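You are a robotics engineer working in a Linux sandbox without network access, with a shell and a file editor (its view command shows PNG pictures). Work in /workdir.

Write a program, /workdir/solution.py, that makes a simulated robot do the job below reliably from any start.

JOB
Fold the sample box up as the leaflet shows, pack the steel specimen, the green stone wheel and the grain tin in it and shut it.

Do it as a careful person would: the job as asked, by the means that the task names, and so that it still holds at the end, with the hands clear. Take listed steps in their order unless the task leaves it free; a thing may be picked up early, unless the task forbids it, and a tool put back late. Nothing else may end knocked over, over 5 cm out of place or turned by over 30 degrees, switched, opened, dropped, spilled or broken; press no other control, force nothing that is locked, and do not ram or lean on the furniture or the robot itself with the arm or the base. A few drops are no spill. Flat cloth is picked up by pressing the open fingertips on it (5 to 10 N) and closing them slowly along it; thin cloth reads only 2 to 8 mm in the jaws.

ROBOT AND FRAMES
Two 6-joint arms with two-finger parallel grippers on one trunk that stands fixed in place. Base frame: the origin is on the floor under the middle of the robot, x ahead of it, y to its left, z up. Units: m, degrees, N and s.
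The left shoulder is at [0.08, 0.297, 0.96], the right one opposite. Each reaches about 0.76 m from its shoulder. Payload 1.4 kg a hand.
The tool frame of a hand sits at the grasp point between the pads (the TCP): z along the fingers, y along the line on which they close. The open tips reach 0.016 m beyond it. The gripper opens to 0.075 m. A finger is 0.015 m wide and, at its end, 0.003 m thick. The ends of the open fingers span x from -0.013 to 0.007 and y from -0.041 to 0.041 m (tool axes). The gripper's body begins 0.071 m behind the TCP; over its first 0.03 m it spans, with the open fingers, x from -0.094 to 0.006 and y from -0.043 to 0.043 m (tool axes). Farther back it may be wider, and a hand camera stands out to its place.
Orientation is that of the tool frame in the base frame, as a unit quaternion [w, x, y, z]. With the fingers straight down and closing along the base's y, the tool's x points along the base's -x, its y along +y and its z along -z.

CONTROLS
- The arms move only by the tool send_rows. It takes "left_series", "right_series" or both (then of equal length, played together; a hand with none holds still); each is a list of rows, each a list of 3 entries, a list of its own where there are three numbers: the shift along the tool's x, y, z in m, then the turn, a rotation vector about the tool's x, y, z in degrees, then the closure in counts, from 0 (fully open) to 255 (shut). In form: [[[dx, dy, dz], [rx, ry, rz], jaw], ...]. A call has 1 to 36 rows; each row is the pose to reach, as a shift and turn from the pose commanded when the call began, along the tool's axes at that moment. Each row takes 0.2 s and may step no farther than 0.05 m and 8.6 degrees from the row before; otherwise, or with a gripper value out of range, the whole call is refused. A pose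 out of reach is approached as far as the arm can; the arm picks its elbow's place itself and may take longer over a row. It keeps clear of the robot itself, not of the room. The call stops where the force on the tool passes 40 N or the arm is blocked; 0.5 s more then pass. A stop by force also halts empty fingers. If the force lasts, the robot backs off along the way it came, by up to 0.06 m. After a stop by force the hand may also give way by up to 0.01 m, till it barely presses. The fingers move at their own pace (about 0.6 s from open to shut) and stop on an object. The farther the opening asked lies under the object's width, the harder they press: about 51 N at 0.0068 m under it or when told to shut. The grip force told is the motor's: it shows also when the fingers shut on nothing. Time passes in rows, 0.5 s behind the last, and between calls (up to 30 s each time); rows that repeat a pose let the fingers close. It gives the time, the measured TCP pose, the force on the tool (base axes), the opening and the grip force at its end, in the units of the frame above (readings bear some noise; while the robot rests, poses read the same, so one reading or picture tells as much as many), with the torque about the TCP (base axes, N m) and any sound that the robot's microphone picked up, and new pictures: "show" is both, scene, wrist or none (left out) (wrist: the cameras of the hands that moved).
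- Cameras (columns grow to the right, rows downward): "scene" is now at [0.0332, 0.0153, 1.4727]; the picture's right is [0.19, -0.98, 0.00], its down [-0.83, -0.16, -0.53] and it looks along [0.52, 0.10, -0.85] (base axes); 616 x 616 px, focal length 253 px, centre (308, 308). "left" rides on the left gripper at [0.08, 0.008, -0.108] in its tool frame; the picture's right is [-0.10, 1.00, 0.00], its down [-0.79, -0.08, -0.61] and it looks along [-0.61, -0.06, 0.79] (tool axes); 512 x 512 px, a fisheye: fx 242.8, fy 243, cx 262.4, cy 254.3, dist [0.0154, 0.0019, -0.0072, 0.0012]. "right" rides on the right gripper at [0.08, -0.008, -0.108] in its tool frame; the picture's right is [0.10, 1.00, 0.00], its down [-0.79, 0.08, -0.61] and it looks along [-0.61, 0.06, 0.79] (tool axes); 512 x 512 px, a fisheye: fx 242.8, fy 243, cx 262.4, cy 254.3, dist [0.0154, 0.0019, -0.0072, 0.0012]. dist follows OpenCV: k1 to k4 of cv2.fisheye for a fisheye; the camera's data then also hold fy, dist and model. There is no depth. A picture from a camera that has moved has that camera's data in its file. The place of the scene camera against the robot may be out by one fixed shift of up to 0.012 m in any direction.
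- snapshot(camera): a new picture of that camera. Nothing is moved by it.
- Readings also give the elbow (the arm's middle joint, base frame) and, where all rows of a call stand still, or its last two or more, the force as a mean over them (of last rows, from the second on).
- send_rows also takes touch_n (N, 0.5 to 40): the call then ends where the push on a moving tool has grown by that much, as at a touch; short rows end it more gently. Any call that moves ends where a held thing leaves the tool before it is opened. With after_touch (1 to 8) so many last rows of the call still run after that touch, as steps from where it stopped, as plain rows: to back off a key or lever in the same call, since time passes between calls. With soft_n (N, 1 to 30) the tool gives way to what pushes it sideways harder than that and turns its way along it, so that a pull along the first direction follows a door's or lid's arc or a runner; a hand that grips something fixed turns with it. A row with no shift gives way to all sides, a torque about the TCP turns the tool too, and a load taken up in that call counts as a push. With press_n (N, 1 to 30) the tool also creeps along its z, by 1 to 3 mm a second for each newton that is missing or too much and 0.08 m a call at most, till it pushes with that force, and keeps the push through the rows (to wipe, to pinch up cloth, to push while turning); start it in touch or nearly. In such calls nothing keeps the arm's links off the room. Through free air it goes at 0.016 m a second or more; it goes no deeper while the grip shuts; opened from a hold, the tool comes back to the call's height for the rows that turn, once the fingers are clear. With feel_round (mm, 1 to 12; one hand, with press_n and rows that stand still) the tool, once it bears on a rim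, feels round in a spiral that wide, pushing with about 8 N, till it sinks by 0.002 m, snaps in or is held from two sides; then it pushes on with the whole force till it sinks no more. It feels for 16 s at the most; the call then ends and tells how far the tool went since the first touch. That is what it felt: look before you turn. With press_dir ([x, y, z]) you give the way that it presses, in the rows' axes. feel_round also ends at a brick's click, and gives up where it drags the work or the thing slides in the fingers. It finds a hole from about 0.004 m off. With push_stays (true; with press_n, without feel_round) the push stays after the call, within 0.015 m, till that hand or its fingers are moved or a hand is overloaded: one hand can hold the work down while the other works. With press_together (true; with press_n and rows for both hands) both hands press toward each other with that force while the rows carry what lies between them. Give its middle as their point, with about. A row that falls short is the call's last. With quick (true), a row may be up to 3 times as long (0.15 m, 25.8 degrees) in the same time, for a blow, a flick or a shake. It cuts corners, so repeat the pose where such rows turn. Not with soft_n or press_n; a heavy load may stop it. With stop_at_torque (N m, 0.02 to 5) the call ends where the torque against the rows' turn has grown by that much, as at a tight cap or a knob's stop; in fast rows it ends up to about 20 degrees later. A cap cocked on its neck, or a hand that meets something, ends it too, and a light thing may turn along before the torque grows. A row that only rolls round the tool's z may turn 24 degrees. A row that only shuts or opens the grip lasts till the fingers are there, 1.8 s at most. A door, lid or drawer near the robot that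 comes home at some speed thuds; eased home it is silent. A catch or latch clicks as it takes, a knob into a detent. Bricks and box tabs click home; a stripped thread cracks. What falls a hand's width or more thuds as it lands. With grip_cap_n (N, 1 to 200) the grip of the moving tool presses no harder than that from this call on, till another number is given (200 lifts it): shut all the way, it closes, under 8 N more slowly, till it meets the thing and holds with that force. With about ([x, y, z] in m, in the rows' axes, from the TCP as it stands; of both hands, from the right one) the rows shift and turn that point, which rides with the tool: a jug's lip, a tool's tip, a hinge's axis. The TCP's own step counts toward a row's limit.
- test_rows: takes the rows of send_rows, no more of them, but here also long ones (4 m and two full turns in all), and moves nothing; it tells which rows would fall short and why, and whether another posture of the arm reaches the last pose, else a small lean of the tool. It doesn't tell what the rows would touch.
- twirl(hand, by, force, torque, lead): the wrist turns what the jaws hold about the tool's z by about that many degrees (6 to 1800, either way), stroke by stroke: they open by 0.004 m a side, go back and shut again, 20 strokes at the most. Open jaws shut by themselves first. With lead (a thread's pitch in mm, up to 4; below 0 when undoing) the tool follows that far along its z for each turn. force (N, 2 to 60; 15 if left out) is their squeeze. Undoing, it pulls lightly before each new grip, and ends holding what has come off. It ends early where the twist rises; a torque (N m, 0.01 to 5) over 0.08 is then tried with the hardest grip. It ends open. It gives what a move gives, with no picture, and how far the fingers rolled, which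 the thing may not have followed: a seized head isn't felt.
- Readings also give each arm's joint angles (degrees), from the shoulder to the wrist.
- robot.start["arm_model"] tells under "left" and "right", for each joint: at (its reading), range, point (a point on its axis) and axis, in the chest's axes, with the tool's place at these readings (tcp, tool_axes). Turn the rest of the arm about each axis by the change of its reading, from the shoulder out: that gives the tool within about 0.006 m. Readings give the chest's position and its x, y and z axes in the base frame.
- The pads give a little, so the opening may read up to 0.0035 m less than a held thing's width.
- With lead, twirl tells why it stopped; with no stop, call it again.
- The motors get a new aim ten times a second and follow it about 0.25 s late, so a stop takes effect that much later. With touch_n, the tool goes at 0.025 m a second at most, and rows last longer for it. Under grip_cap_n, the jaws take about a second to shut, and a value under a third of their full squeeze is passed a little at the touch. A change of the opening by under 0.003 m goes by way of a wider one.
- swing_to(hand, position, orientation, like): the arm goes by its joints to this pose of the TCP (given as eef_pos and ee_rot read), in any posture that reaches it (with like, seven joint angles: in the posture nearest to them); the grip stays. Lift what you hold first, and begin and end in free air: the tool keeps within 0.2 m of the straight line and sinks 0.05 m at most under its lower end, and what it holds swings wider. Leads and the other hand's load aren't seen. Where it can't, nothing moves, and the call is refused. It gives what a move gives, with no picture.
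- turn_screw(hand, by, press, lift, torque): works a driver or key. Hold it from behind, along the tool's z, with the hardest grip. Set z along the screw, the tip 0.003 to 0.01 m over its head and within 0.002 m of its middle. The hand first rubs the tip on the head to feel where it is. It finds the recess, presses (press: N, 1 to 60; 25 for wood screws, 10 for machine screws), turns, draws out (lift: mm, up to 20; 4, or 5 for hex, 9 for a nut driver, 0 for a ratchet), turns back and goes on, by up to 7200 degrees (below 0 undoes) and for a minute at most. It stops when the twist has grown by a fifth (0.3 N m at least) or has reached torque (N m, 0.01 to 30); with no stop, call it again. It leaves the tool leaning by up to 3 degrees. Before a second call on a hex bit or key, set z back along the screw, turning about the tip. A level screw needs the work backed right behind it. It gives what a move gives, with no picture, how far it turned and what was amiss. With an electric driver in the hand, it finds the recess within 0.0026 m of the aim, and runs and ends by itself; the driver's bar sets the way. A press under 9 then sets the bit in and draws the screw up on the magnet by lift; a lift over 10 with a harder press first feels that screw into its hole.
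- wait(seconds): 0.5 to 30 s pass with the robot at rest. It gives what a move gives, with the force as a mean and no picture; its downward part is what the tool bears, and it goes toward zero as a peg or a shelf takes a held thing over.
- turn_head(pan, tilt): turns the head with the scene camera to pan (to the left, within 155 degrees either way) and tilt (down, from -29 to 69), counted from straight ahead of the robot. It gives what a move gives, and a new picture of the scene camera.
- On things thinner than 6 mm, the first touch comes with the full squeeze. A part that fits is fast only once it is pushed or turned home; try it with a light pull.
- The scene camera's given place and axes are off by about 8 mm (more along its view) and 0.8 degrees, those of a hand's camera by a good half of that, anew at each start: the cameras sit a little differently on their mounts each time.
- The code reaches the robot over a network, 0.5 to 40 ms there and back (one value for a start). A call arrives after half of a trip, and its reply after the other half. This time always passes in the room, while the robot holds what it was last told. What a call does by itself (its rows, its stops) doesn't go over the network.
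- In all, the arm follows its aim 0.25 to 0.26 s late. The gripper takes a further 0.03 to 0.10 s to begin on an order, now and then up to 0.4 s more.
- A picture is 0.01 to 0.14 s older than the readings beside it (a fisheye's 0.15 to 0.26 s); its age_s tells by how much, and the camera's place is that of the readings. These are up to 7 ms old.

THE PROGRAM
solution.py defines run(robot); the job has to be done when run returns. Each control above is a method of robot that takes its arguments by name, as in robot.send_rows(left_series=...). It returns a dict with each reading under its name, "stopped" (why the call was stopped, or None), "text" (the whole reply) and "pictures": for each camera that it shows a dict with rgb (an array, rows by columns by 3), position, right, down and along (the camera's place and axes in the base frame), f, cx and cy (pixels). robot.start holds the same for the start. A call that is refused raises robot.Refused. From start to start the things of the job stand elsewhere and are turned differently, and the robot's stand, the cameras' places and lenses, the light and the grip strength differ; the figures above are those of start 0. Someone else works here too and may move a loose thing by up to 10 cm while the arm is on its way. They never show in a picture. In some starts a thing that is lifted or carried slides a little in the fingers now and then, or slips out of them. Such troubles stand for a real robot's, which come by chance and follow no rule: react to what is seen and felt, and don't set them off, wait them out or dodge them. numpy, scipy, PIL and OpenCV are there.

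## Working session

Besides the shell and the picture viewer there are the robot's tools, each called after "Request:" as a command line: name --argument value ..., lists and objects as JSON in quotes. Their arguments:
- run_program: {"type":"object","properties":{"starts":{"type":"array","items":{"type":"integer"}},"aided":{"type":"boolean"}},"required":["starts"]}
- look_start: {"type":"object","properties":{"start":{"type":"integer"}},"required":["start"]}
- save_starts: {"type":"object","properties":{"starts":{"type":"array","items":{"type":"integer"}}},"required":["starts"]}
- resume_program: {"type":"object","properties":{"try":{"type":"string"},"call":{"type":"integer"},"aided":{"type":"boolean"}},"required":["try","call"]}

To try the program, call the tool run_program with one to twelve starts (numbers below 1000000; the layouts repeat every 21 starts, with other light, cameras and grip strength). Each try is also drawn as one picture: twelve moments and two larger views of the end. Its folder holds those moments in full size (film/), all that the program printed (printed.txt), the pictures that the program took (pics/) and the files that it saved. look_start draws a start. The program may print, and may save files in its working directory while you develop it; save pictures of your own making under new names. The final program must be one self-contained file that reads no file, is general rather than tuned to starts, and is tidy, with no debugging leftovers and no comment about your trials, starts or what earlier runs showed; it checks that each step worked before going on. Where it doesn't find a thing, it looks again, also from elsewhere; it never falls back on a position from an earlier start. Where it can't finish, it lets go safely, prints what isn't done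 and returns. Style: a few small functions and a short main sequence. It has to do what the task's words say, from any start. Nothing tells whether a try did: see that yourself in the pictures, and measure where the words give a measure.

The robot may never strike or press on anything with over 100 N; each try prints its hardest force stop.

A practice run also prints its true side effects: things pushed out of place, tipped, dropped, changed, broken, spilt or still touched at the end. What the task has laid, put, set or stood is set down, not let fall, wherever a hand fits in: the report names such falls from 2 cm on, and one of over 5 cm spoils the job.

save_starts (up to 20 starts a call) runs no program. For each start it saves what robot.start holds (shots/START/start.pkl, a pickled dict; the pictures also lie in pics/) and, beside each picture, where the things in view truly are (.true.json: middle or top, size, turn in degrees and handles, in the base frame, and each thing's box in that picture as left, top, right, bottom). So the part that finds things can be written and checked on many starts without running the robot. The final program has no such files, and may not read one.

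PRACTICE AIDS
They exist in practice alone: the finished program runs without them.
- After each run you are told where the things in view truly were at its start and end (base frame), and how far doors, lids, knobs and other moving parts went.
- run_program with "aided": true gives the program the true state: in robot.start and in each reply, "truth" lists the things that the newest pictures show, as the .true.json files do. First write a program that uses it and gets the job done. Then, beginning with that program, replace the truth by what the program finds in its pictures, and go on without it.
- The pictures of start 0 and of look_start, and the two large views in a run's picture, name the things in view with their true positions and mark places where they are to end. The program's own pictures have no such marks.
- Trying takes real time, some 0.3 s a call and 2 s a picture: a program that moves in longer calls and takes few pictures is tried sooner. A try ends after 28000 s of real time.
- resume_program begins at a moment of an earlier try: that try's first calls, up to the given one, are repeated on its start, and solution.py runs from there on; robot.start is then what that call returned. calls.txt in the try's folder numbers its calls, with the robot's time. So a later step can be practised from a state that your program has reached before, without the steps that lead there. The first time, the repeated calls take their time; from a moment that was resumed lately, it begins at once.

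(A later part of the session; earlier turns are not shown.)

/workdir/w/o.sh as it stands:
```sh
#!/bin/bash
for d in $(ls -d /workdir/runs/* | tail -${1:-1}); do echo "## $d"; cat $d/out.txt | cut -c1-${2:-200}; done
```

Request:
run_program --starts '[9,6,4,15]' --aided true

```text
start 9: the program ran to its end; ended at 164 s after 94 calls; force stops 0; side effects: sample box inner is still touched; picture: runs/062_start9/film.png
truly, at the start (base frame, m): sample box middle [0.512, 0.226, 0.741], turned 142.0 degrees; steel specimen middle [0.598, -0.126, 0.75], turned 11.0 degrees; sample box inside top [0.511, 0.225, 0.743], turned 142.0 degrees; green stone wheel middle [0.457, -0.194, 0.749], turned 179.0 degrees; grain tin middle [0.432, 0.492, 0.749], turned 151.0 degrees; sample box right back ear middle [0.37, 0.216, 0.741], turned to 0.0 degrees (shut 90.0, open 0.0); sample box right lid wing middle [0.321, 0.135, 0.741], turned to 0.0 degrees (shut 90.0, open 0.0); sample box lid flap middle [0.345, 0.012, 0.741], turned to 0.0 degrees (shut 90.0, open 0.0); sample box right side middle [0.428, 0.291, 0.741], turned to 0.0 degrees (shut 90.0, open 0.0); sample box back wall middle [0.453, 0.151, 0.741], turned to -0.0 degrees (shut 90.0, open 0.0); sample box lid middle [0.397, 0.079, 0.741], turned to 0.0 degrees (shut 90.0, open 0.0); sample box right front ear middle [0.488, 0.368, 0.741], turned to -0.0 degrees (shut 90.0, open 0.0); sample box left lid wing middle [0.471, 0.019, 0.741], turned to 0.0 degrees (shut 90.0, open 0.0); sample box left back ear middle [0.537, 0.086, 0.741], turned to 0.0 degrees (shut 90.0, open 0.0); sample box front wall middle [0.571, 0.302, 0.741], turned to -0.0 degrees (shut 90.0, open 0.0);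 sample box left side middle [0.595, 0.161, 0.741], turned to -0.0 degrees (shut 90.0, open 0.0)
truly, at the end (base frame, m): sample box middle [0.491, 0.122, 0.742], turned -179.0 degrees; sample box inside top [0.491, 0.12, 0.743], turned -179.0 degrees; green stone wheel middle [0.659, -0.221, 0.749], turned 168.0 degrees; grain tin middle [0.432, 0.492, 0.749], turned 151.0 degrees; sample box inner wall middle [0.488, 0.268, 0.755], turned to 24.0 degrees (shut 90.0, open 0.0); sample box wall top middle [0.488, 0.245, 0.742], turned to 9.1 degrees (shut 90.0, open 0.0); sample box front wall middle [0.489, 0.218, 0.741], turned to -0.0 degrees (shut 90.0, open 0.0); sample box back wall middle [0.494, 0.026, 0.742], turned to 0.1 degrees (shut 90.0, open 0.0); sample box left front ear middle [0.594, 0.222, 0.742], turned to 0.1 degrees (shut 90.0, open 0.0); sample box right front ear middle [0.383, 0.217, 0.742], turned to 0.1 degrees (shut 90.0, open 0.0); sample box right back ear middle [0.388, 0.024, 0.742], turned to 0.1 degrees (shut 90.0, open 0.0); sample box left back ear middle [0.599, 0.029, 0.742], turned to 0.1 degrees (shut 90.0, open 0.0); sample box right side middle [0.386, 0.119, 0.742], turned to 0.1 degrees (shut 90.0, open 0.0); sample box left side middle [0.597, 0.124, 0.742], turned to 0.1 degrees (shut 90.0, open 0.0); sample box lid middle [0.496, -0.064, 0.742], turned to -0.1 degrees (shut 90.0, open 0.0); sample box right lid wing middle [0.401, -0.07, 0.742], turned to 0.3 degrees (shut 90.0, open 0.0)
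truly, parts that move: sample box right back ear turns from 90 (shut) to 0 (open) degrees: 0 at the start, 0 to 0.1 on the way, 0.1 at the end; sample box right lid wing turns from 90 (shut) to 0 (open) degrees: 0 at the start, 0 to 0.3 on the way, 0.3 at the end; sample box lid flap turns from 90 (shut) to 0 (open) degrees: 0 at the start, 0 to 0 on the way, 0 at the end; sample box right side turns from 90 (shut) to 0 (open) degrees: 0 at the start, 0 to 0.1 on the way, 0.1 at the end; sample box back wall turns from 90 (shut) to 0 (open) degrees: -0 at the start, -0.1 to 0.1 on the way, 0.1 at the end; sample box lid turns from 90 (shut) to 0 (open) degrees: 0 at the start, -0.1 to 0.1 on the way, -0.1 at the end; sample box right front ear turns from 90 (shut) to 0 (open) degrees: -0 at the start, -0 to 0.1 on the way, 0.1 at the end; sample box left lid wing turns from 90 (shut) to 0 (open) degrees: 0 at the start, 0 to 0.5 on the way, 0.5 at the end

start 6: the program ran to its end; ended at 186 s after 108 calls; force stops 0; side effects: sample box inner is still touched; picture: runs/062_start6/film.png
truly, at the start (base frame, m): sample box middle [0.297, 0.083, 0.741], turned 23.0 degrees; steel specimen middle [0.54, -0.217, 0.75], turned -163.0 degrees; sample box inside top [0.297, 0.084, 0.743], turned 23.0 degrees; green stone wheel middle [0.253, -0.175, 0.749], turned 154.0 degrees; grain tin middle [0.255, 0.413, 0.749], turned -164.0 degrees; sample box right back ear middle [0.358, 0.211, 0.741], turned to 0.0 degrees (shut 90.0, open 0.0); sample box left front ear middle [0.238, -0.048, 0.741], turned to -0.0 degrees (shut 90.0, open 0.0); sample box right lid wing middle [0.312, 0.294, 0.741], turned to 0.0 degrees (shut 90.0, open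 0.0); sample box back wall middle [0.26, 0.171, 0.741], turned to -0.0 degrees (shut 90.0, open 0.0); sample box wall top middle [0.345, -0.031, 0.741], turned to -0.0 degrees (shut 90.0, open 0.0); sample box inner wall middle [0.356, -0.056, 0.741], turned to 0.0 degrees (shut 90.0, open 0.0); sample box right side middle [0.395, 0.123, 0.741], turned to -0.0 degrees (shut 90.0, open 0.0); sample box front wall middle [0.335, -0.006, 0.741], turned to -0.0 degrees (shut 90.0, open 0.0); sample box lid middle [0.225, 0.254, 0.741], turned to 0.0 degrees (shut 90.0, open 0.0); sample box left side middle [0.2, 0.042, 0.741], turned to -0.0 degrees (shut 90.0, open 0.0); sample box lid flap middle [0.192, 0.334, 0.741], turned to 0.0 degrees (shut 90.0, open 0.0)
truly, at the end (base frame, m): sample box middle [0.32, 0.076, 0.742], turned 11.0 degrees; steel specimen middle [0.563, -0.275, 0.75], turned 180.0 degrees; sample box inside top [0.32, 0.078, 0.743], turned 11.0 degrees; green stone wheel middle [0.271, -0.361, 0.749], turned 37.0 degrees; grain tin middle [0.286, 0.478, 0.749], turned -178.0 degrees; sample box inner wall middle [0.347, -0.067, 0.757], turned to 23.8 degrees (shut 90.0, open 0.0); sample box wall top middle [0.343, -0.045, 0.742], turned to 10.5 degrees (shut 90.0, open 0.0); sample box front wall middle [0.338, -0.018, 0.742], turned to 0.5 degrees (shut 90.0, open 0.0); sample box back wall middle [0.302, 0.17, 0.742], turned to -0.2 degrees (shut 90.0, open 0.0); sample box right front ear middle [0.442, 0.0, 0.742], turned to 0.2 degrees (shut 90.0, open 0.0); sample box left front ear middle [0.235, -0.039, 0.742], turned to 0.2 degrees (shut 90.0, open 0.0); sample box right back ear middle [0.406, 0.189, 0.742], turned to 0.1 degrees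 (shut 90.0, open 0.0); sample box left back ear middle [0.199, 0.15, 0.742], turned to 0.1 degrees (shut 90.0, open 0.0); sample box right side middle [0.424, 0.096, 0.742], turned to 0.1 degrees (shut 90.0, open 0.0); sample box left side middle [0.216, 0.056, 0.742], turned to 0.1 degrees (shut 90.0, open 0.0); sample box lid middle [0.285, 0.259, 0.742], turned to -0.1 degrees (shut 90.0, open 0.0)
truly, parts that move: sample box right back ear turns from 90 (shut) to 0 (open) degrees: 0 at the start, 0 to 0.1 on the way, 0.1 at the end; sample box left front ear turns from 90 (shut) to 0 (open) degrees: -0 at the start, -0 to 0.2 on the way, 0.2 at the end; sample box right lid wing turns from 90 (shut) to 0 (open) degrees: 0 at the start, 0 to 0.1 on the way, 0.1 at the end; sample box back wall turns from 90 (shut) to 0 (open) degrees: -0 at the start, -0.2 to 0.1 on the way, -0.2 at the end; sample box wall top turns from 90 (shut) to 0 (open) degrees: -0 at the start, -0 to 10.8 on the way, 10.5 at the end; sample box inner wall turns from 90 (shut) to 0 (open) degrees: 0 at the start, 0 to 24.4 on the way, 23.8 at the end; sample box right side turns from 90 (shut) to 0 (open) degrees: -0 at the start, -0 to 0.1 on the way, 0.1 at the end; sample box front wall turns from 90 (shut) to 0 (open) degrees: -0 at the start, -0.1 to 26.6 on the way, 0.5 at the end

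start 4: the program ran to its end; ended at 190 s after 110 calls; force stops 0; side effects: sample box inner is still touched; picture: runs/062_start4/film.png
truly, at the start (base frame, m): sample box middle [0.518, 0.155, 0.741], turned 28.0 degrees; steel specimen middle [0.378, -0.121, 0.75], turned -155.0 degrees; sample box inside top [0.517, 0.156, 0.743], turned 28.0 degrees; green stone wheel middle [0.422, -0.208, 0.749], turned -78.0 degrees; grain tin middle [0.428, 0.502, 0.749], turned -67.0 degrees; sample box left lid wing middle [0.346, 0.278, 0.741], turned to 0.0 degrees (shut 90.0, open 0.0); sample box left back ear middle [0.38, 0.19, 0.741], turned to 0.0 degrees (shut 90.0, open 0.0); sample box left front ear middle [0.469, 0.019, 0.741], turned to -0.0 degrees (shut 90.0, open 0.0); sample box left side middle [0.424, 0.106, 0.741], turned to -0.0 degrees (shut 90.0, open 0.0); sample box lid middle [0.431, 0.32, 0.741], turned to -0.0 degrees (shut 90.0, open 0.0); sample box lid flap middle [0.392, 0.396, 0.741], turned to 0.0 degrees (shut 90.0, open 0.0); sample box back wall middle [0.473, 0.239, 0.741], turned to -0.0 degrees (shut 90.0, open 0.0); sample box right lid wing middle [0.514, 0.366, 0.741], turned to 0.0 degrees (shut 90.0, open 0.0); sample box front wall middle [0.562, 0.07, 0.741], turned to -0.0 degrees (shut 90.0, open 0.0); sample box right back ear middle [0.567, 0.288, 0.741], turned to 0.0 degrees (shut 90.0, open 0.0); sample box wall top middle [0.575, 0.045, 0.741], turned to -0.0 degrees (shut 90.0, open 0.0)
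truly, at the end (base frame, m): sample box middle [0.461, 0.115, 0.742], turned 5.0 degrees; sample box inside top [0.461, 0.116, 0.743], turned 5.0 degrees; green stone wheel middle [0.505, -0.32, 0.749], turned -48.0 degrees; grain tin middle [0.428, 0.502, 0.749], turned -67.0 degrees; sample box inner wall middle [0.474, -0.03, 0.756], turned to 26.5 degrees (shut 90.0, open 0.0); sample box wall top middle [0.472, -0.008, 0.742], turned to 8.5 degrees (shut 90.0, open 0.0); sample box front wall middle [0.47, 0.019, 0.741], turned to 0.0 degrees (shut 90.0, open 0.0); sample box back wall middle [0.453, 0.21, 0.742], turned to 0.0 degrees (shut 90.0, open 0.0); sample box right front ear middle [0.575, 0.027, 0.742], turned to 0.2 degrees (shut 90.0, open 0.0); sample box left front ear middle [0.365, 0.008, 0.742], turned to 0.2 degrees (shut 90.0, open 0.0); sample box left back ear middle [0.348, 0.2, 0.742], turned to 0.2 degrees (shut 90.0, open 0.0); sample box right back ear middle [0.558, 0.219, 0.742], turned to 0.2 degrees (shut 90.0, open 0.0); sample box left side middle [0.356, 0.105, 0.742], turned to 0.1 degrees (shut 90.0, open 0.0); sample box right side middle [0.567, 0.124, 0.742], turned to 0.1 degrees (shut 90.0, open 0.0); sample box lid middle [0.445, 0.3, 0.742], turned to -0.1 degrees (shut 90.0, open 0.0); sample box left lid wing middle [0.35, 0.295, 0.742], turned to 0.6 degrees (shut 90.0, open 0.0)
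truly, parts that move: sample box left lid wing turns from 90 (shut) to 0 (open) degrees: 0 at the start, 0 to 0.6 on the way, 0.6 at the end; sample box left back ear turns from 90 (shut) to 0 (open) degrees: 0 at the start, 0 to 0.2 on the way, 0.2 at the end; sample box left front ear turns from 90 (shut) to 0 (open) degrees: -0 at the start, -0 to 0.2 on the way, 0.2 at the end; sample box left side turns from 90 (shut) to 0 (open) degrees: -0 at the start, -0 to 0.1 on the way, 0.1 at the end; sample box lid turns from 90 (shut) to 0 (open) degrees: -0 at the start, -0.2 to 0.1 on the way, -0.1 at the end; sample box lid flap turns from 90 (shut) to 0 (open) degrees: 0 at the start, 0 to 0 on the way, 0 at the end; sample box back wall turns from 90 (shut) to 0 (open) degrees: -0 at the start, -0.1 to 0.2 on the way, 0 at the end; sample box right lid wing turns from 90 (shut) to 0 (open) degrees: 0 at the start, 0 to 0.1 on the way, 0.1 at the end

start 15: the program ran to its end; ended at 177 s after 104 calls; force stops 0; side effects: sample box inner is still touched; picture: runs/062_start15/film.png
truly, at the start (base frame, m): sample box middle [0.311, -0.112, 0.741], turned 27.0 degrees; steel specimen middle [0.331, -0.358, 0.75], turned -171.0 degrees; sample box inside top [0.311, -0.111, 0.743], turned 27.0 degrees; green stone wheel middle [0.443, -0.287, 0.749], turned -59.0 degrees; grain tin middle [0.479, 0.284, 0.749], turned 106.0 degrees; sample box back wall middle [0.268, -0.027, 0.741], turned to -0.0 degrees (shut 90.0, open 0.0); sample box lid middle [0.226, 0.053, 0.741], turned to -0.0 degrees (shut 90.0, open 0.0); sample box right back ear middle [0.362, 0.02, 0.741], turned to 0.0 degrees (shut 90.0, open 0.0); sample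 box right lid wing middle [0.31, 0.099, 0.741], turned to 0.0 degrees (shut 90.0, open 0.0); sample box left back ear middle [0.174, -0.076, 0.741], turned to 0.0 degrees (shut 90.0, open 0.0); sample box left lid wing middle [0.14, 0.013, 0.741], turned to 0.0 degrees (shut 90.0, open 0.0); sample box lid flap middle [0.187, 0.13, 0.741], turned to 0.0 degrees (shut 90.0, open 0.0); sample box right side middle [0.405, -0.064, 0.741], turned to -0.0 degrees (shut 90.0, open 0.0); sample box left front ear middle [0.262, -0.247, 0.741], turned to -0.0 degrees (shut 90.0, open 0.0); sample box left side middle [0.217, -0.161, 0.741], turned to 0.0 degrees (shut 90.0, open 0.0); sample box wall top middle [0.368, -0.222, 0.741], turned to -0.0 degrees (shut 90.0, open 0.0)
truly, at the end (base frame, m): sample box middle [0.305, -0.104, 0.742], turned 12.0 degrees; steel specimen middle [0.29, -0.392, 0.75], turned 179.0 degrees; sample box inside top [0.305, -0.102, 0.743], turned 12.0 degrees; green stone wheel middle [0.437, -0.392, 0.749], turned -109.0 degrees; grain tin middle [0.537, 0.435, 0.749], turned 113.0 degrees; sample box inner wall middle [0.335, -0.247, 0.756], turned to 26.4 degrees (shut 90.0, open 0.0); sample box wall top middle [0.33, -0.224, 0.742], turned to 7.6 degrees (shut 90.0, open 0.0); sample box front wall middle [0.325, -0.197, 0.741], turned to -0.1 degrees (shut 90.0, open 0.0); sample box back wall middle [0.285, -0.01, 0.742], turned to 0.0 degrees (shut 90.0, open 0.0); sample box right front ear middle [0.428, -0.177, 0.742], turned to 0.1 degrees (shut 90.0, open 0.0); sample box left front ear middle [0.222, -0.221, 0.742], turned to 0.1 degrees (shut 90.0, open 0.0); sample box left back ear middle [0.182, -0.032, 0.742], turned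 to 0.1 degrees (shut 90.0, open 0.0); sample box right back ear middle [0.389, 0.011, 0.742], turned to 0.1 degrees (shut 90.0, open 0.0); sample box left side middle [0.202, -0.125, 0.742], turned to 0.1 degrees (shut 90.0, open 0.0); sample box right side middle [0.408, -0.082, 0.742], turned to 0.1 degrees (shut 90.0, open 0.0); sample box lid middle [0.267, 0.079, 0.742], turned to -0.1 degrees (shut 90.0, open 0.0)
truly, parts that move: sample box back wall turns from 90 (shut) to 0 (open) degrees: -0 at the start, -0 to 0.1 on the way, 0 at the end; sample box lid turns from 90 (shut) to 0 (open) degrees: -0 at the start, -0.1 to -0 on the way, -0.1 at the end; sample box right back ear turns from 90 (shut) to 0 (open) degrees: 0 at the start, 0 to 0.1 on the way, 0.1 at the end; sample box right lid wing turns from 90 (shut) to 0 (open) degrees: 0 at the start, 0 to 0.2 on the way, 0.2 at the end; sample box left back ear turns from 90 (shut) to 0 (open) degrees: 0 at the start, 0 to 0.1 on the way, 0.1 at the end; sample box left lid wing turns from 90 (shut) to 0 (open) degrees: 0 at the start, 0 to 0.2 on the way, 0.2 at the end; sample box lid flap turns from 90 (shut) to 0 (open) degrees: 0 at the start, 0 to 0 on the way, 0 at the end; sample box right side turns from 90 (shut) to 0 (open) degrees: -0 at the start, -0 to 0.1 on the way, 0.1 at the end
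```

```bash
cd /workdir; w/o.sh 4 150 | grep -v -E "^(lift|in  |down|off|push|press|free|under)"
```

```text
## /workdir/runs/062_start15
==== size (call 1)
blank [ 0.319 -0.13   0.74 ] 26.585267367112657 0.6271457603943676
room 0.19499999999999998 -0.66 0.585 [ 0.567 -0.111  0.74 ] -9.738756701954975 0.85857904
look006 r 168/11 d(9 9 0|-0 0 0)  box(-9 11) y0 z0 t0 
look008 r 256/0 d(8 4 0|0 0 0)  box(-16 8) y0 z0 t0 
look010 r 222/5 d(0 0 0|0 0 -0)  box(-16 8) y0 z0 t0 
look012 r 221/3 d(-1 1 0|0 -0 -0)  box(-15 7) y0 z0 t0 
look014 r 173/8 d(0 1 0|0 -0 -0)  box(-15 6) y0 z0 t0 
look017 l 226/9 d(0 2 0|0 0 0)  box(-15 4) y0 z0 t0 
look019 l 240/7 d(0 1 0|0 0 0)  box(-15 3) y-1 z0 t0 
look021 l 87/12 d(0 1 0|-0 0 0)  box(-15 3) y-1 z0 t0 
look023 l 193/3 d(0 -1 0|-0 0 -0)  box(-15 3) y-1 z0 t0 
look025 l 143/2 d(0 0 0|0 0 -0)  box(-15 3) y-1 z0 t0 
scene error [0.006 0.022 0.   ]
room 0.19999999999999998 -0.64 0.605 [ 0.574 -0.088  0.74 ] -9.707534206417723 0.8590682
good steel 0.88 at (0.343 -0.358) off (11 0) y0
good green 0.91 at (0.459 -0.286) off (15 1)
good grain 0.83 at (0.497 0.298) off (18 14)
box off  box(-15 3) y-1 z0 t0 
errors [[-0.8, 0.2, -0.6, -2.8, 2.9, -0.0], [1.0, 0.7, -0.1, -1.9, 0.9, 1.4]] [5, 4]
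==== set out (call 29)
station [ 0.32 -0.1 ] 7.0 slack 25.0
clearance steel specimen 0.028585463579178516
transfer steel specimen right lean 0 0 slack 22.0 22.0 to [ 0.3  -0.39  0.74]
good steel 1.00 at (0.344 -0.356) off (12 1) y0
grip   t=73 r (-99 -228 3.5) F(-0.3 -0.6 1.1) w=19.3 g=52 box(0 0) y0 z0 t0 
set    t=78 r (-152 -238 3.9) F(0.6 0.1 2.8) w=19.3 g=52 box(0 0) y0 z0 t0 
clearance green stone wheel 0.0031091203323949657
transfer green stone wheel right lean 0 0 slack 21.0 22.0 to [ 0.45 -0.39  0.74]
good green 1.00 at (0.458 -0.285) off (15 2)
grip   t=88 r (35 -217 3.9) F(-0.2 -0.2 1.3) w=48.7 g=52 box(0 0) y0 z0 t0 
set    t=94 r (-20 -307 3.9) F(-0.1 0.5 1.7) w=48.7 g=52 box(0 0) y0 z0 t0 
clearance grain tin -0.032211775717621904
transfer grain tin left lean 12 0 slack 22.0 20.0 to [0.54 0.45 0.74]
good grain 1.00 at (0.480 0.297) off (1 13)
grip   t=103 l (326 285 7.3) F(1.0 0.8 1.6) w=46.5 g=52 box(0 0) y0 z0 t0 
set    t=109 l (444 396 7.5) F(1.3 -0.8 0.7) w=46.5 g=53 box(0 0) y0 z0 t0 
station [ 0.32 -0.1 ] 7.0 slack 25.0
hold 0 0 210 slack 42.0
hold 10 300 120 slack 36.0
look061 r 182/1 d(0 -1 0|0 0 0)  box(0 1) y0 z0 t0 
drag   t=120 r (-32 -82 2.4) F(0.1 0.0 5.3) w=0.1 g=40 box(-3 8) y-9 z1 t0 
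drag   t=120 l (37 127 0.3) F(-1.9 1.2 5.7) w=0.1 g=40 box(-3 8) y-9 z1 t0 
look064 r 236/1 d(-2 -3 0|0 0 8)  box(1 2) y1 z1 t0 
look065 l 186/6 d(0 1 0|-0 0 0)  box(0 1) y0 z1 t0 
station [ 0.32 -0.1 ] 7.0 slack 25.0
hold 0 0 210 slack 44.0
hold 10 300 120 slack 37.0
look067 r 208/1 d(1 0 0|0 0 -0)  box(-1 1) y1 z1 t0 
drag   t=128 r (-10 -93 2.4) F(0.5 0.9 3.9) w=0.1 g=40 box(-2 3) y-4 z0 t0 
drag   t=128 l (18 123 -0.1) F(-0.9 -0.6 4.5) w=0.1 g=40 box(-2 3) y-4 z0 t0 
look070 r 240/3 d(-3 -2 0|0 0 5)  box(0 1) y0 z1 t0 
look071 l 194/3 d(0 0 0|-0 0 -0)  box(0 0) y0 z1 t0 
station [ 0.32 -0.1 ] 7.0 slack 25.0
hold 0 0 210 slack 45.0
hold 10 300 120 slack 36.0
look073 r 214/2 d(0 -1 0|0 0 -0)  box(-1 1) y0 z1 t0 
drag   t=136 r (-2 -97 2.3) F(0.6 -0.4 5.2) w=0.1 g=40 box(1 2) y-1 z1 t0 
drag   t=136 l (9 124 -0.1) F(-0.3 -0.7 4.3) w=0.1 g=40 box(1 2) y-1 z1 t0 
look076 r 243/2 d(0 -2 0|0 0 4)  box(-1 2) y0 z1 t0 
look077 l 195/3 d(0 1 0|-0 0 0)  box(-1 1) y0 z1 t0 
station [ 0.32 -0.1 ] 7.0 slack 25.0
hold 0 0 210 slack 45.0
hold 10 300 120 slack 36.0
look079 r 226/1 d(0 -1 0|0 0 -0)  box(-1 2) y0 z1 t0 
drag   t=144 r (-1 -97 2.1) F(1.0 0.6 5.0) w=0.1 g=40 box(0 2) y-1 z0 t0 
drag   t=144 l (4 124 -0.1) F(-0.8 -0.2 4.3) w=0.1 g=40 box(0 2) y-1 z0 t0 
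look082 r 243/2 d(-2 -1 0|0 0 4)  box(0 0) y0 z1 t0 
look083 l 195/3 d(0 0 0|-0 0 -0)  box(0 0) y0 z1 t0 
station [ 0.32 -0.1 ] 7.0 slack 25.0
==== handle (call 84)
hold 10 270 210 slack 36.0
look087 r 124/1 d(0 -1 0|-0 0 -0)  box(0 1) y0 z0 t0 
top    t=156 r (-6 -167 6.3) F(0.6 -3.3 -1.0) w=74.9 g=0 box(0 1) y0 z0 t0 F=3 T=1 
top    t=163 r (-6 -151 49.2) F(0.9 -4.9 0.8) w=74.9 g=1 box(0 2) y0 z0 t0 F=21 T=12 I=10 
look097 r 246/0 d(-1 0 0|-0 0 -0) F:5/6 T:1/1 I:0/1 box(2 2) y0 z0 t0 
pinch  t=176 r (8 -141 11.5) F(-1.6 -1.6 7.2) w=2.4 g=52 box(3 2) y1 z0 t0 
## /workdir/runs/062_start4
==== size (call 1)
blank [0.529 0.159 0.74 ] 27.357992346837015 0.710219450679432
room 0.32499999999999996 -0.48 0.755 [0.718 0.219 0.74 ] 3.4152826762160533 0.88401544
look006 r 220/12 d(-5 -1 0|-0 0 0)  box(-7 2) y1 z0 t0 
look008 r 314/2 d(1 -2 0|0 0 1)  box(-8 4) y0 z0 t0 
look010 r 162/1 d(-1 1 0|0 0 -0)  box(-7 4) y0 z0 t0 
look012 r 216/9 d(-2 0 0|0 0 0)  box(-6 4) y0 z0 t0 
look014 r 186/0 d(0 0 0|0 -0 0)  box(-6 4) y0 z0 t0 
look017 l 205/3 d(2 -5 0|0 0 -0)  box(-7 9) y1 z0 t0 
look019 l 262/4 d(0 0 0|0 -0 -0)  box(-8 9) y1 z0 t0 
look021 l 264/0 d(1 -5 0|-0 0 -0)  box(-9 14) y1 z0 t0 
look023 l 167/1 d(0 0 0|0 0 0)  box(-9 14) y1 z0 t0 
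look025 l 196/5 d(0 1 0|0 0 0)  box(-9 13) y1 z0 t0 
scene error [ 0.002 -0.012  0.   ]
room 0.32999999999999996 -0.495 0.745 [0.72  0.207 0.74 ] 3.3290145409892324 0.8821244
good steel 0.91 at (0.387 -0.132) off (9 -11) y0
good green 0.85 at (0.431 -0.221) off (9 -13)
good grain 0.84 at (0.444 0.501) off (16 0)
box off  box(-9 13) y1 z0 t0 
errors [[-1.4, 0.3, 0.3, -1.4, 0.6, -0.1], [-0.2, 0.2, -0.4, -3.1, -1.4, 1.0]] [5, 4]
==== set out (call 29)
station [0.47 0.11] -0.0 slack 24.0
clearance steel specimen -0.1495480081170127
transfer steel specimen right lean 0 0 slack 22.0 21.0 to [ 0.39 -0.39  0.74]
good steel 1.00 at (0.383 -0.128) off (5 -7) y-2
grip   t=69 r (-255 -176 4.3) F(0.1 -0.5 2.2) w=19.5 g=57 box(0 0) y0 z0 t0 
set    t=75 r (-371 -412 3.2) F(-0.3 0.6 3.1) w=19.5 g=57 box(0 0) y0 z0 t0 
clearance green stone wheel -0.06009384499420217
transfer green stone wheel right lean 0 0 slack 22.0 21.0 to [ 0.51 -0.33  0.74]
good green 1.00 at (0.425 -0.217) off (2 -8)
grip   t=85 r (-260 -275 4.1) F(-0.3 -0.4 1.1) w=48.6 g=56 box(0 0) y0 z0 t0 
set    t=91 r (-239 -412 3.5) F(-0.9 -0.4 1.9) w=48.6 g=57 box(0 0) y0 z0 t0 
clearance grain tin 0.06800680156217276
station [0.47 0.11] -0.0 slack 24.0
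hold 38 30 270 slack 38.0
hold 10 300 180 slack 38.0
look051 r 174/3 d(-1 -1 0|-0 0 -0)  box(1 1) y0 z0 t0 
drag   t=103 r (-112 -94 3.2) F(1.5 -1.0 4.2) w=0.0 g=44 box(-62 -13) y-19 z1 t0 
drag   t=103 l (-21 102 0.2) F(-1.1 -1.1 3.6) w=0.0 g=40 box(-62 -13) y-19 z1 t0 
look054 r 170/0 d(2 -10 0|-0 -0 5)  box(1 0) y0 z1 t0 
look055 l 283/3 d(-1 1 0|0 -0 0)  box(1 -1) y-1 z1 t0 
station [0.47 0.11] -0.0 slack 24.0
hold 20 30 210 slack 38.0
hold 10 300 180 slack 40.0
look057 r 246/1 d(0 -2 0|0 0 0)  box(2 1) y-1 z1 t0 
drag   t=113 r (-17 -92 3.5) F(1.9 0.2 4.5) w=0.0 g=44 box(-2 3) y-3 z0 t0 
drag   t=113 l (2 126 0.1) F(-0.2 -0.4 4.0) w=0.0 g=40 box(-2 3) y-3 z0 t0 
look060 r 263/1 d(4 -4 0|0 0 5)  box(2 1) y-1 z1 t0 
look061 l 284/3 d(0 1 0|0 -0 -0)  box(2 0) y-1 z1 t0 
station [0.47 0.11] -0.0 slack 24.0
hold 20 60 210 slack 38.0
hold 10 300 180 slack 40.0
look063 r 256/1 d(1 0 0|0 0 -0)  box(1 1) y-1 z1 t0 
drag   t=121 r (-6 -96 3.9) F(-0.0 -1.0 6.7) w=0.0 g=43 box(0 1) y-1 z1 t0 
drag   t=121 l (-1 125 0.1) F(0.0 -0.7 4.7) w=0.0 g=40 box(0 1) y-1 z1 t0 
look066 r 258/1 d(2 -3 0|0 0 5)  box(3 0) y0 z1 t0 
look067 l 285/2 d(1 0 0|0 -0 -0)  box(2 0) y0 z1 t0 
station [0.47 0.11] -0.0 slack 24.0
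hold 20 60 210 slack 41.0
hold 10 300 180 slack 40.0
look069 r 255/1 d(0 -1 0|0 -0 0)  box(2 1) y0 z1 t0 
drag   t=130 r (-5 -98 3.2) F(0.0 -0.9 6.0) w=0.0 g=44 box(2 1) y0 z0 t0 
drag   t=130 l (-1 123 0.1) F(-0.3 -0.3 3.5) w=0.0 g=40 box(2 1) y0 z0 t0 
look072 r 256/1 d(1 -2 0|0 0 4)  box(4 0) y-1 z1 t0 
look073 l 286/2 d(1 0 0|0 -0 -0)  box(3 0) y-1 z1 t0 
station [0.47 0.11] -0.0 slack 24.0
hold 20 60 210 slack 42.0
hold 10 300 180 slack 40.0
look075 r 255/1 d(0 -1 0|0 -0 0)  box(3 1) y-1 z1 t0 
drag   t=138 r (-3 -97 3.2) F(1.0 -1.1 4.6) w=0.0 g=44 box(3 1) y-1 z1 t0 
drag   t=138 l (0 123 0.1) F(-1.7 -1.0 4.9) w=0.0 g=39 box(3 1) y-1 z1 t0 
look078 r 259/1 d(1 -3 0|0 0 4)  box(4 0) y-1 z1 t0 
look079 l 285/2 d(1 0 0|0 -0 -0)  box(3 0) y-1 z1 t0 
station [0.47 0.11] -0.0 slack 24.0
==== handle (call 80)
hold 10 300 180 slack 39.0
look083 r 120/0 d(0 -1 0|-0 0 -0)  box(3 1) y-1 z0 t0 
top    t=150 r (-6 -165 3.0) F(1.5 -2.1 -1.0) w=75.1 g=0 box(3 1) y-1 z0 t0 F=1 
top    t=157 r (-6 -152 45.2) F(-1.5 -4.4 -0.3) w=75.1 g=0 box(3 2) y-1 z0 t0 F=18 T=11 I=9 
look093 r 246/4 d(0 1 0|0 -0 -0) F:3/4 T:0/1 I:0/1 box(3 1) y0 z0 t0 
top    t=168 r (-7 -163 4.2) F(-0.9 -2.9 -0.7) w=75.1 g=0 box(3 2) y0 z0 t0 F=5 
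top    t=175 r (-5 -144 49.3) F(1.0 -1.9 0.0) w=75.1 g=0 box(3 3) y0 z0 t0 F=26 T=10 I=9 
look103 r 240/3 d(0 2 0|0 -0 -0) F:9/9 T:1/1 I:1/1 box(3 2) y0 z0 t0 
pinch  t=188 r (10 -137 6.4) F(0.5 2.5 3.3) w=2.2 g=57 box(2 0) y0 z0 t0 
## /workdir/runs/062_start6
==== size (call 1)
blank [0.306 0.087 0.74 ] 21.805426498234844 0.5725585855569506
room 0.19999999999999998 -0.47000000000000003 0.755 [0.531 0.089 0.74 ] -3.7418147568934534 0.9400678
look006 r 207/2 d(-5 -3 0|0 0 -0)  box(-5 2) y2 z0 t0 
look008 r 161/3 d(0 -3 0|0 0 0)  box(-5 5) y1 z0 t0 
look010 r 229/4 d(-1 -2 0|0 0 0)  box(-4 7) y1 z0 t0 
look012 r 126/18 d(0 0 0|0 -0 0)  box(-4 7) y1 z0 t0 
look014 r 119/0 d(-1 -2 0|0 0 0)  box(-3 8) y1 z0 t0 
look017 l 168/11 d(-2 3 0|-0 -0 0)  box(-1 6) y0 z0 t0 
look019 l 213/9 d(-4 8 0|0 0 1)  box(3 -2) y0 z0 t0 
look021 l 199/8 d(0 -1 0|-0 0 -0)  box(2 -2) y0 z0 t0 
look023 l 182/6 d(0 0 0|-0 0 -0)  box(2 -1) y0 z0 t0 
look025 l 189/3 d(0 0 0|-0 0 0)  box(3 -1) y0 z0 t0 
scene error [-0.012 -0.004  0.   ]
room 0.18999999999999997 -0.47500000000000003 0.75 [0.52  0.084 0.74 ] -3.637806584147015 0.9379292
good steel 0.69 at (0.530 -0.216) off (-9 0) y2
good green 0.87 at (0.245 -0.174) off (-8 1)
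good grain 0.86 at (0.256 0.418) off (1 4)
box off  box(3 -1) y0 z0 t0 
errors [[1.4, 0.2, 0.1, -0.5, -1.5, -2.1], [1.6, -0.2, 0.6, 1.4, -1.4, 0.4]] [4, 5]
==== set out (call 29)
station [0.32 0.08] 7.0 slack 24.0
clearance steel specimen 0.02871610922448331
transfer steel specimen right lean 12 0 slack 21.0 21.0 to [ 0.57 -0.27  0.74]
good steel 0.98 at (0.539 -0.212) off (0 4) y0
grip   t=69 r (108 -368 7.4) F(-0.4 0.5 1.4) w=19.6 g=51 box(0 0) y0 z0 t0 
set    t=75 r (106 -430 8.1) F(-2.1 1.0 2.2) w=19.6 g=51 box(0 0) y0 z0 t0 
clearance green stone wheel -0.016131095827805628
transfer green stone wheel right lean 0 0 slack 21.0 22.0 to [ 0.27 -0.36  0.74]
good green 1.00 at (0.252 -0.175) off (-1 0)
grip   t=86 r (-142 -219 3.3) F(0.0 0.9 1.8) w=48.4 g=51 box(0 0) y0 z0 t0 
set    t=94 r (-197 -397 3.4) F(0.2 -0.5 0.1) w=48.4 g=51 box(0 0) y0 z0 t0 
clearance grain tin 0.02634140082625286
transfer grain tin left lean 0 0 slack 22.0 22.0 to [0.27 0.48 0.74]
good grain 1.00 at (0.242 0.415) off (-13 2)
grip   t=104 l (83 324 1.8) F(0.0 0.5 -0.3) w=46.7 g=51 box(0 0) y0 z0 t0 
set    t=110 l (136 374 2.5) F(0.1 -0.3 -0.1) w=46.7 g=51 box(0 0) y0 z0 t0 
station [0.32 0.08] 7.0 slack 24.0
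hold 10 330 240 slack 35.0
hold 20 210 210 slack 33.0
look061 r 140/2 d(0 0 0|0 0 0)  box(0 0) y0 z0 t0 
drag   t=120 r (-5 -108 1.2) F(0.1 -1.1 6.0) w=0.3 g=38 box(14 -10) y-9 z0 t0 
drag   t=120 l (50 104 4.2) F(-1.5 -0.3 5.5) w=0.0 g=40 box(14 -10) y-9 z0 t0 
look064 r 181/0 d(-7 -1 0|0 0 6)  box(2 1) y-1 z1 t0 
look065 l 259/9 d(0 2 0|0 0 -0)  box(2 -1) y-1 z1 t0 
station [0.32 0.08] 7.0 slack 24.0
hold 0 0 180 slack 35.0
hold 10 210 150 slack 41.0
look067 r 155/2 d(1 -1 0|0 -0 -0)  box(1 0) y0 z1 t0 
drag   t=129 r (-1 -99 0.3) F(1.2 0.1 5.7) w=0.3 g=37 box(6 -1) y-3 z0 t0 
drag   t=129 l (19 118 2.7) F(-1.1 -0.2 4.4) w=0.0 g=40 box(6 -1) y-3 z0 t0 
look070 r 172/3 d(-4 0 0|0 0 4)  box(1 -1) y-1 z1 t0 
look071 l 238/4 d(0 2 0|0 -0 -0)  box(1 -2) y-1 z1 t0 
station [0.32 0.08] 7.0 slack 24.0
hold 0 0 180 slack 35.0
hold 0 0 150 slack 36.0
look073 r 159/4 d(0 -1 0|0 -0 0)  box(1 -1) y-1 z1 t0 
drag   t=137 r (-1 -100 0.5) F(0.6 -0.2 5.4) w=0.3 g=37 box(2 -2) y-1 z0 t0 
drag   t=137 l (5 121 2.3) F(-1.7 -0.4 4.6) w=0.0 g=39 box(2 -2) y-1 z0 t0 
look076 r 176/2 d(-4 1 0|0 -0 4)  box(2 -2) y0 z1 t0 
look077 l 238/3 d(1 0 0|0 -0 -0)  box(1 -2) y0 z1 t0 
station [0.32 0.08] 7.0 slack 24.0
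==== handle (call 78)
hold 10 240 210 slack 37.0
look081 r 113/1 d(0 -1 0|0 -0 0)  box(1 -1) y0 z0 t0 
top    t=149 r (-8 -165 3.4) F(-1.1 -4.3 -1.3) w=75.2 g=2 box(1 -1) y0 z0 t0 F=2 
top    t=156 r (-6 -152 44.6) F(0.0 -3.4 0.0) w=75.0 g=2 box(1 -1) y0 z0 t0 F=19 T=11 I=10 
look091 r 245/2 d(1 0 0|0 0 0) F:4/4 T:0/1 I:0/1 box(0 -2) y0 z0 t0 
top    t=166 r (-6 -163 6.6) F(-0.6 -2.5 -1.2) w=75.1 g=2 box(0 -2) y0 z0 t0 F=7 
top    t=172 r (-4 -145 48.2) F(-0.9 -3.7 -0.4) w=75.0 g=2 box(0 -2) y0 z0 t0 F=27 T=10 I=8 
look101 r 240/3 d(-1 0 0|0 0 -0) F:9/9 T:1/1 I:1/1 box(1 -2) y0 z0 t0 
pinch  t=185 r (12 -138 7.7) F(1.3 3.3 3.2) w=2.2 g=51 box(1 -4) y0 z0 t0 
## /workdir/runs/062_start9
==== size (call 1)
blank [0.512 0.227 0.74 ] 142.02438560438856 0.7205490697327723
blank [ 0.511 -0.227  0.74 ] 37.73293281108099 0.7162859471402134
room 0.31499999999999995 -0.79 0.435 [ 0.707 -0.119  0.74 ] 6.081733080479375 0.9422958
look008 r 174/4 d(5 -2 0|0 0 0)  box(-3 3) y0 z0 t0 
look010 r 184/8 d(-6 5 0|0 0 -0)  box(4 -3) y1 z0 t0 
look012 r 230/0 d(-4 1 0|0 0 0)  box(8 -3) y0 z0 t0 
look014 r 216/4 d(-1 0 0|0 -0 0)  box(9 -3) y0 z0 t0 
look016 r 203/1 d(0 1 0|-0 -0 0)  box(9 -4) y0 z0 t0 
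look019 l 267/8 d(-2 -4 0|0 -0 -1)  box(11 0) y1 z0 t0 
look021 l 250/2 d(-1 -2 0|0 -0 -0)  box(12 3) y1 z0 t0 
look023 l 268/28 d(0 0 0|0 -0 -0)  box(12 2) y1 z0 t0 
look025 l 172/2 d(0 0 0|-0 0 0)  box(12 2) y1 z0 t0 
look027 l 300/12 d(0 -1 0|0 0 -0)  box(12 3) y1 z0 t0 
scene error [-0.007 -0.009  0.   ]
room 0.31 -0.8 0.425 [ 0.7   -0.128  0.74 ] 6.068366202819525 0.9426414
good steel 0.78 at (0.587 0.116) off (-11 -9) y0
good green 0.81 at (0.446 0.187) off (-10 -7)
good grain 0.84 at (0.423 -0.504) off (-8 -11)
box off  box(12 3) y1 z0 t0 
errors [[-1.2, -1.0, 2.3, -0.2, -0.1, 0.7], [-1.0, 1.5, -1.1, 0.8, 0.8, -1.0]] [4, 3]
==== set out (call 31)
station [ 0.485 -0.13 ] -7.0 slack 23.0
clearance steel specimen -0.024929402099942766
transfer steel specimen left lean 24 0 slack 22.0 19.0 to [0.6  0.33 0.74]
good steel 0.76 at (0.588 0.118) off (-9 -8) y1
grip   t=72 l (279 231 8.6) F(-0.8 1.2 0.2) w=19.0 g=51 box(0 0) y0 z0 t0 
set    t=78 l (412 399 8.0) F(-1.1 0.4 1.6) w=19.0 g=52 box(0 0) y0 z0 t0 
clearance green stone wheel -0.12844372424453682
transfer green stone wheel left lean 36 0 slack 22.0 22.0 to [0.66 0.21 0.74]
good green 0.97 at (0.449 0.188) off (-8 -6)
grip   t=87 l (210 371 11.0) F(-1.1 1.3 0.7) w=48.3 g=52 box(0 0) y0 z0 t0 
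set    t=93 l (386 268 7.9) F(-0.2 -0.1 1.7) w=48.3 g=51 box(0 0) y0 z0 t0 
clearance grain tin 0.11464869523072954
station [ 0.485 -0.13 ] -7.0 slack 23.0
hold 20 330 180 slack 44.0
hold 30 300 120 slack 41.0
look053 r 129/1 d(0 -2 0|0 0 0)  box(0 2) y0 z0 t0 
drag   t=105 r (-16 26 2.6) F(0.5 1.2 5.1) w=0.0 g=36 box(39 84) y-33 z1 t0 
drag   t=105 l (128 185 -0.0) F(0.6 -0.6 6.5) w=0.0 g=35 box(39 84) y-33 z1 t0 
look056 r 184/3 d(-3 -2 0|0 0 5)  box(0 2) y0 z1 t0 
look057 l 241/7 d(0 1 0|0 -0 0)  box(0 1) y0 z1 t0 
station [ 0.485 -0.13 ] -7.0 slack 23.0
hold 10 60 180 slack 35.0
hold 20 330 120 slack 37.0
look059 r 188/4 d(0 -1 0|0 0 -0)  box(0 2) y0 z1 t0 
drag   t=113 r (-15 -80 1.4) F(0.2 0.1 4.6) w=0.0 g=36 box(0 15) y-7 z0 t0 
drag   t=113 l (17 139 -1.7) F(-1.1 0.7 5.6) w=0.0 g=36 box(0 15) y-7 z0 t0 
look062 r 264/2 d(-1 -2 0|0 -0 2)  box(1 1) y0 z1 t0 
look063 l 207/5 d(0 0 0|0 -0 -0)  box(0 1) y0 z1 t0 
station [ 0.485 -0.13 ] -7.0 slack 23.0
==== handle (call 64)
hold 30 300 150 slack 37.0
look067 r 137/0 d(0 -1 0|-0 0 -0)  box(1 2) y0 z0 t0 
top    t=126 r (-6 -164 4.0) F(1.3 -4.6 -0.8) w=75.0 g=0 box(1 3) y0 z0 t0 F=2 
top    t=133 r (-5 -151 43.9) F(0.6 -4.0 -0.7) w=75.0 g=0 box(1 3) y0 z0 t0 F=18 T=11 I=10 
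look077 r 244/2 d(-1 0 0|0 0 0) F:3/3 T:0/1 I:0/1 box(1 2) y0 z0 t0 
top    t=142 r (-6 -164 3.6) F(0.2 -3.5 -0.9) w=75.0 g=0 box(1 2) y0 z0 t0 F=5 
top    t=150 r (-6 -147 44.7) F(0.8 -2.9 0.4) w=75.0 g=0 box(1 3) y0 z0 t0 F=23 T=10 I=9 
look087 r 247/1 d(0 1 0|-0 0 -0) F:7/7 T:1/1 I:1/1 box(2 2) y0 z0 t0 
pinch  t=162 r (10 -141 10.0) F(-1.8 0.2 5.5) w=2.0 g=52 box(3 3) y1 z0 t0 
```

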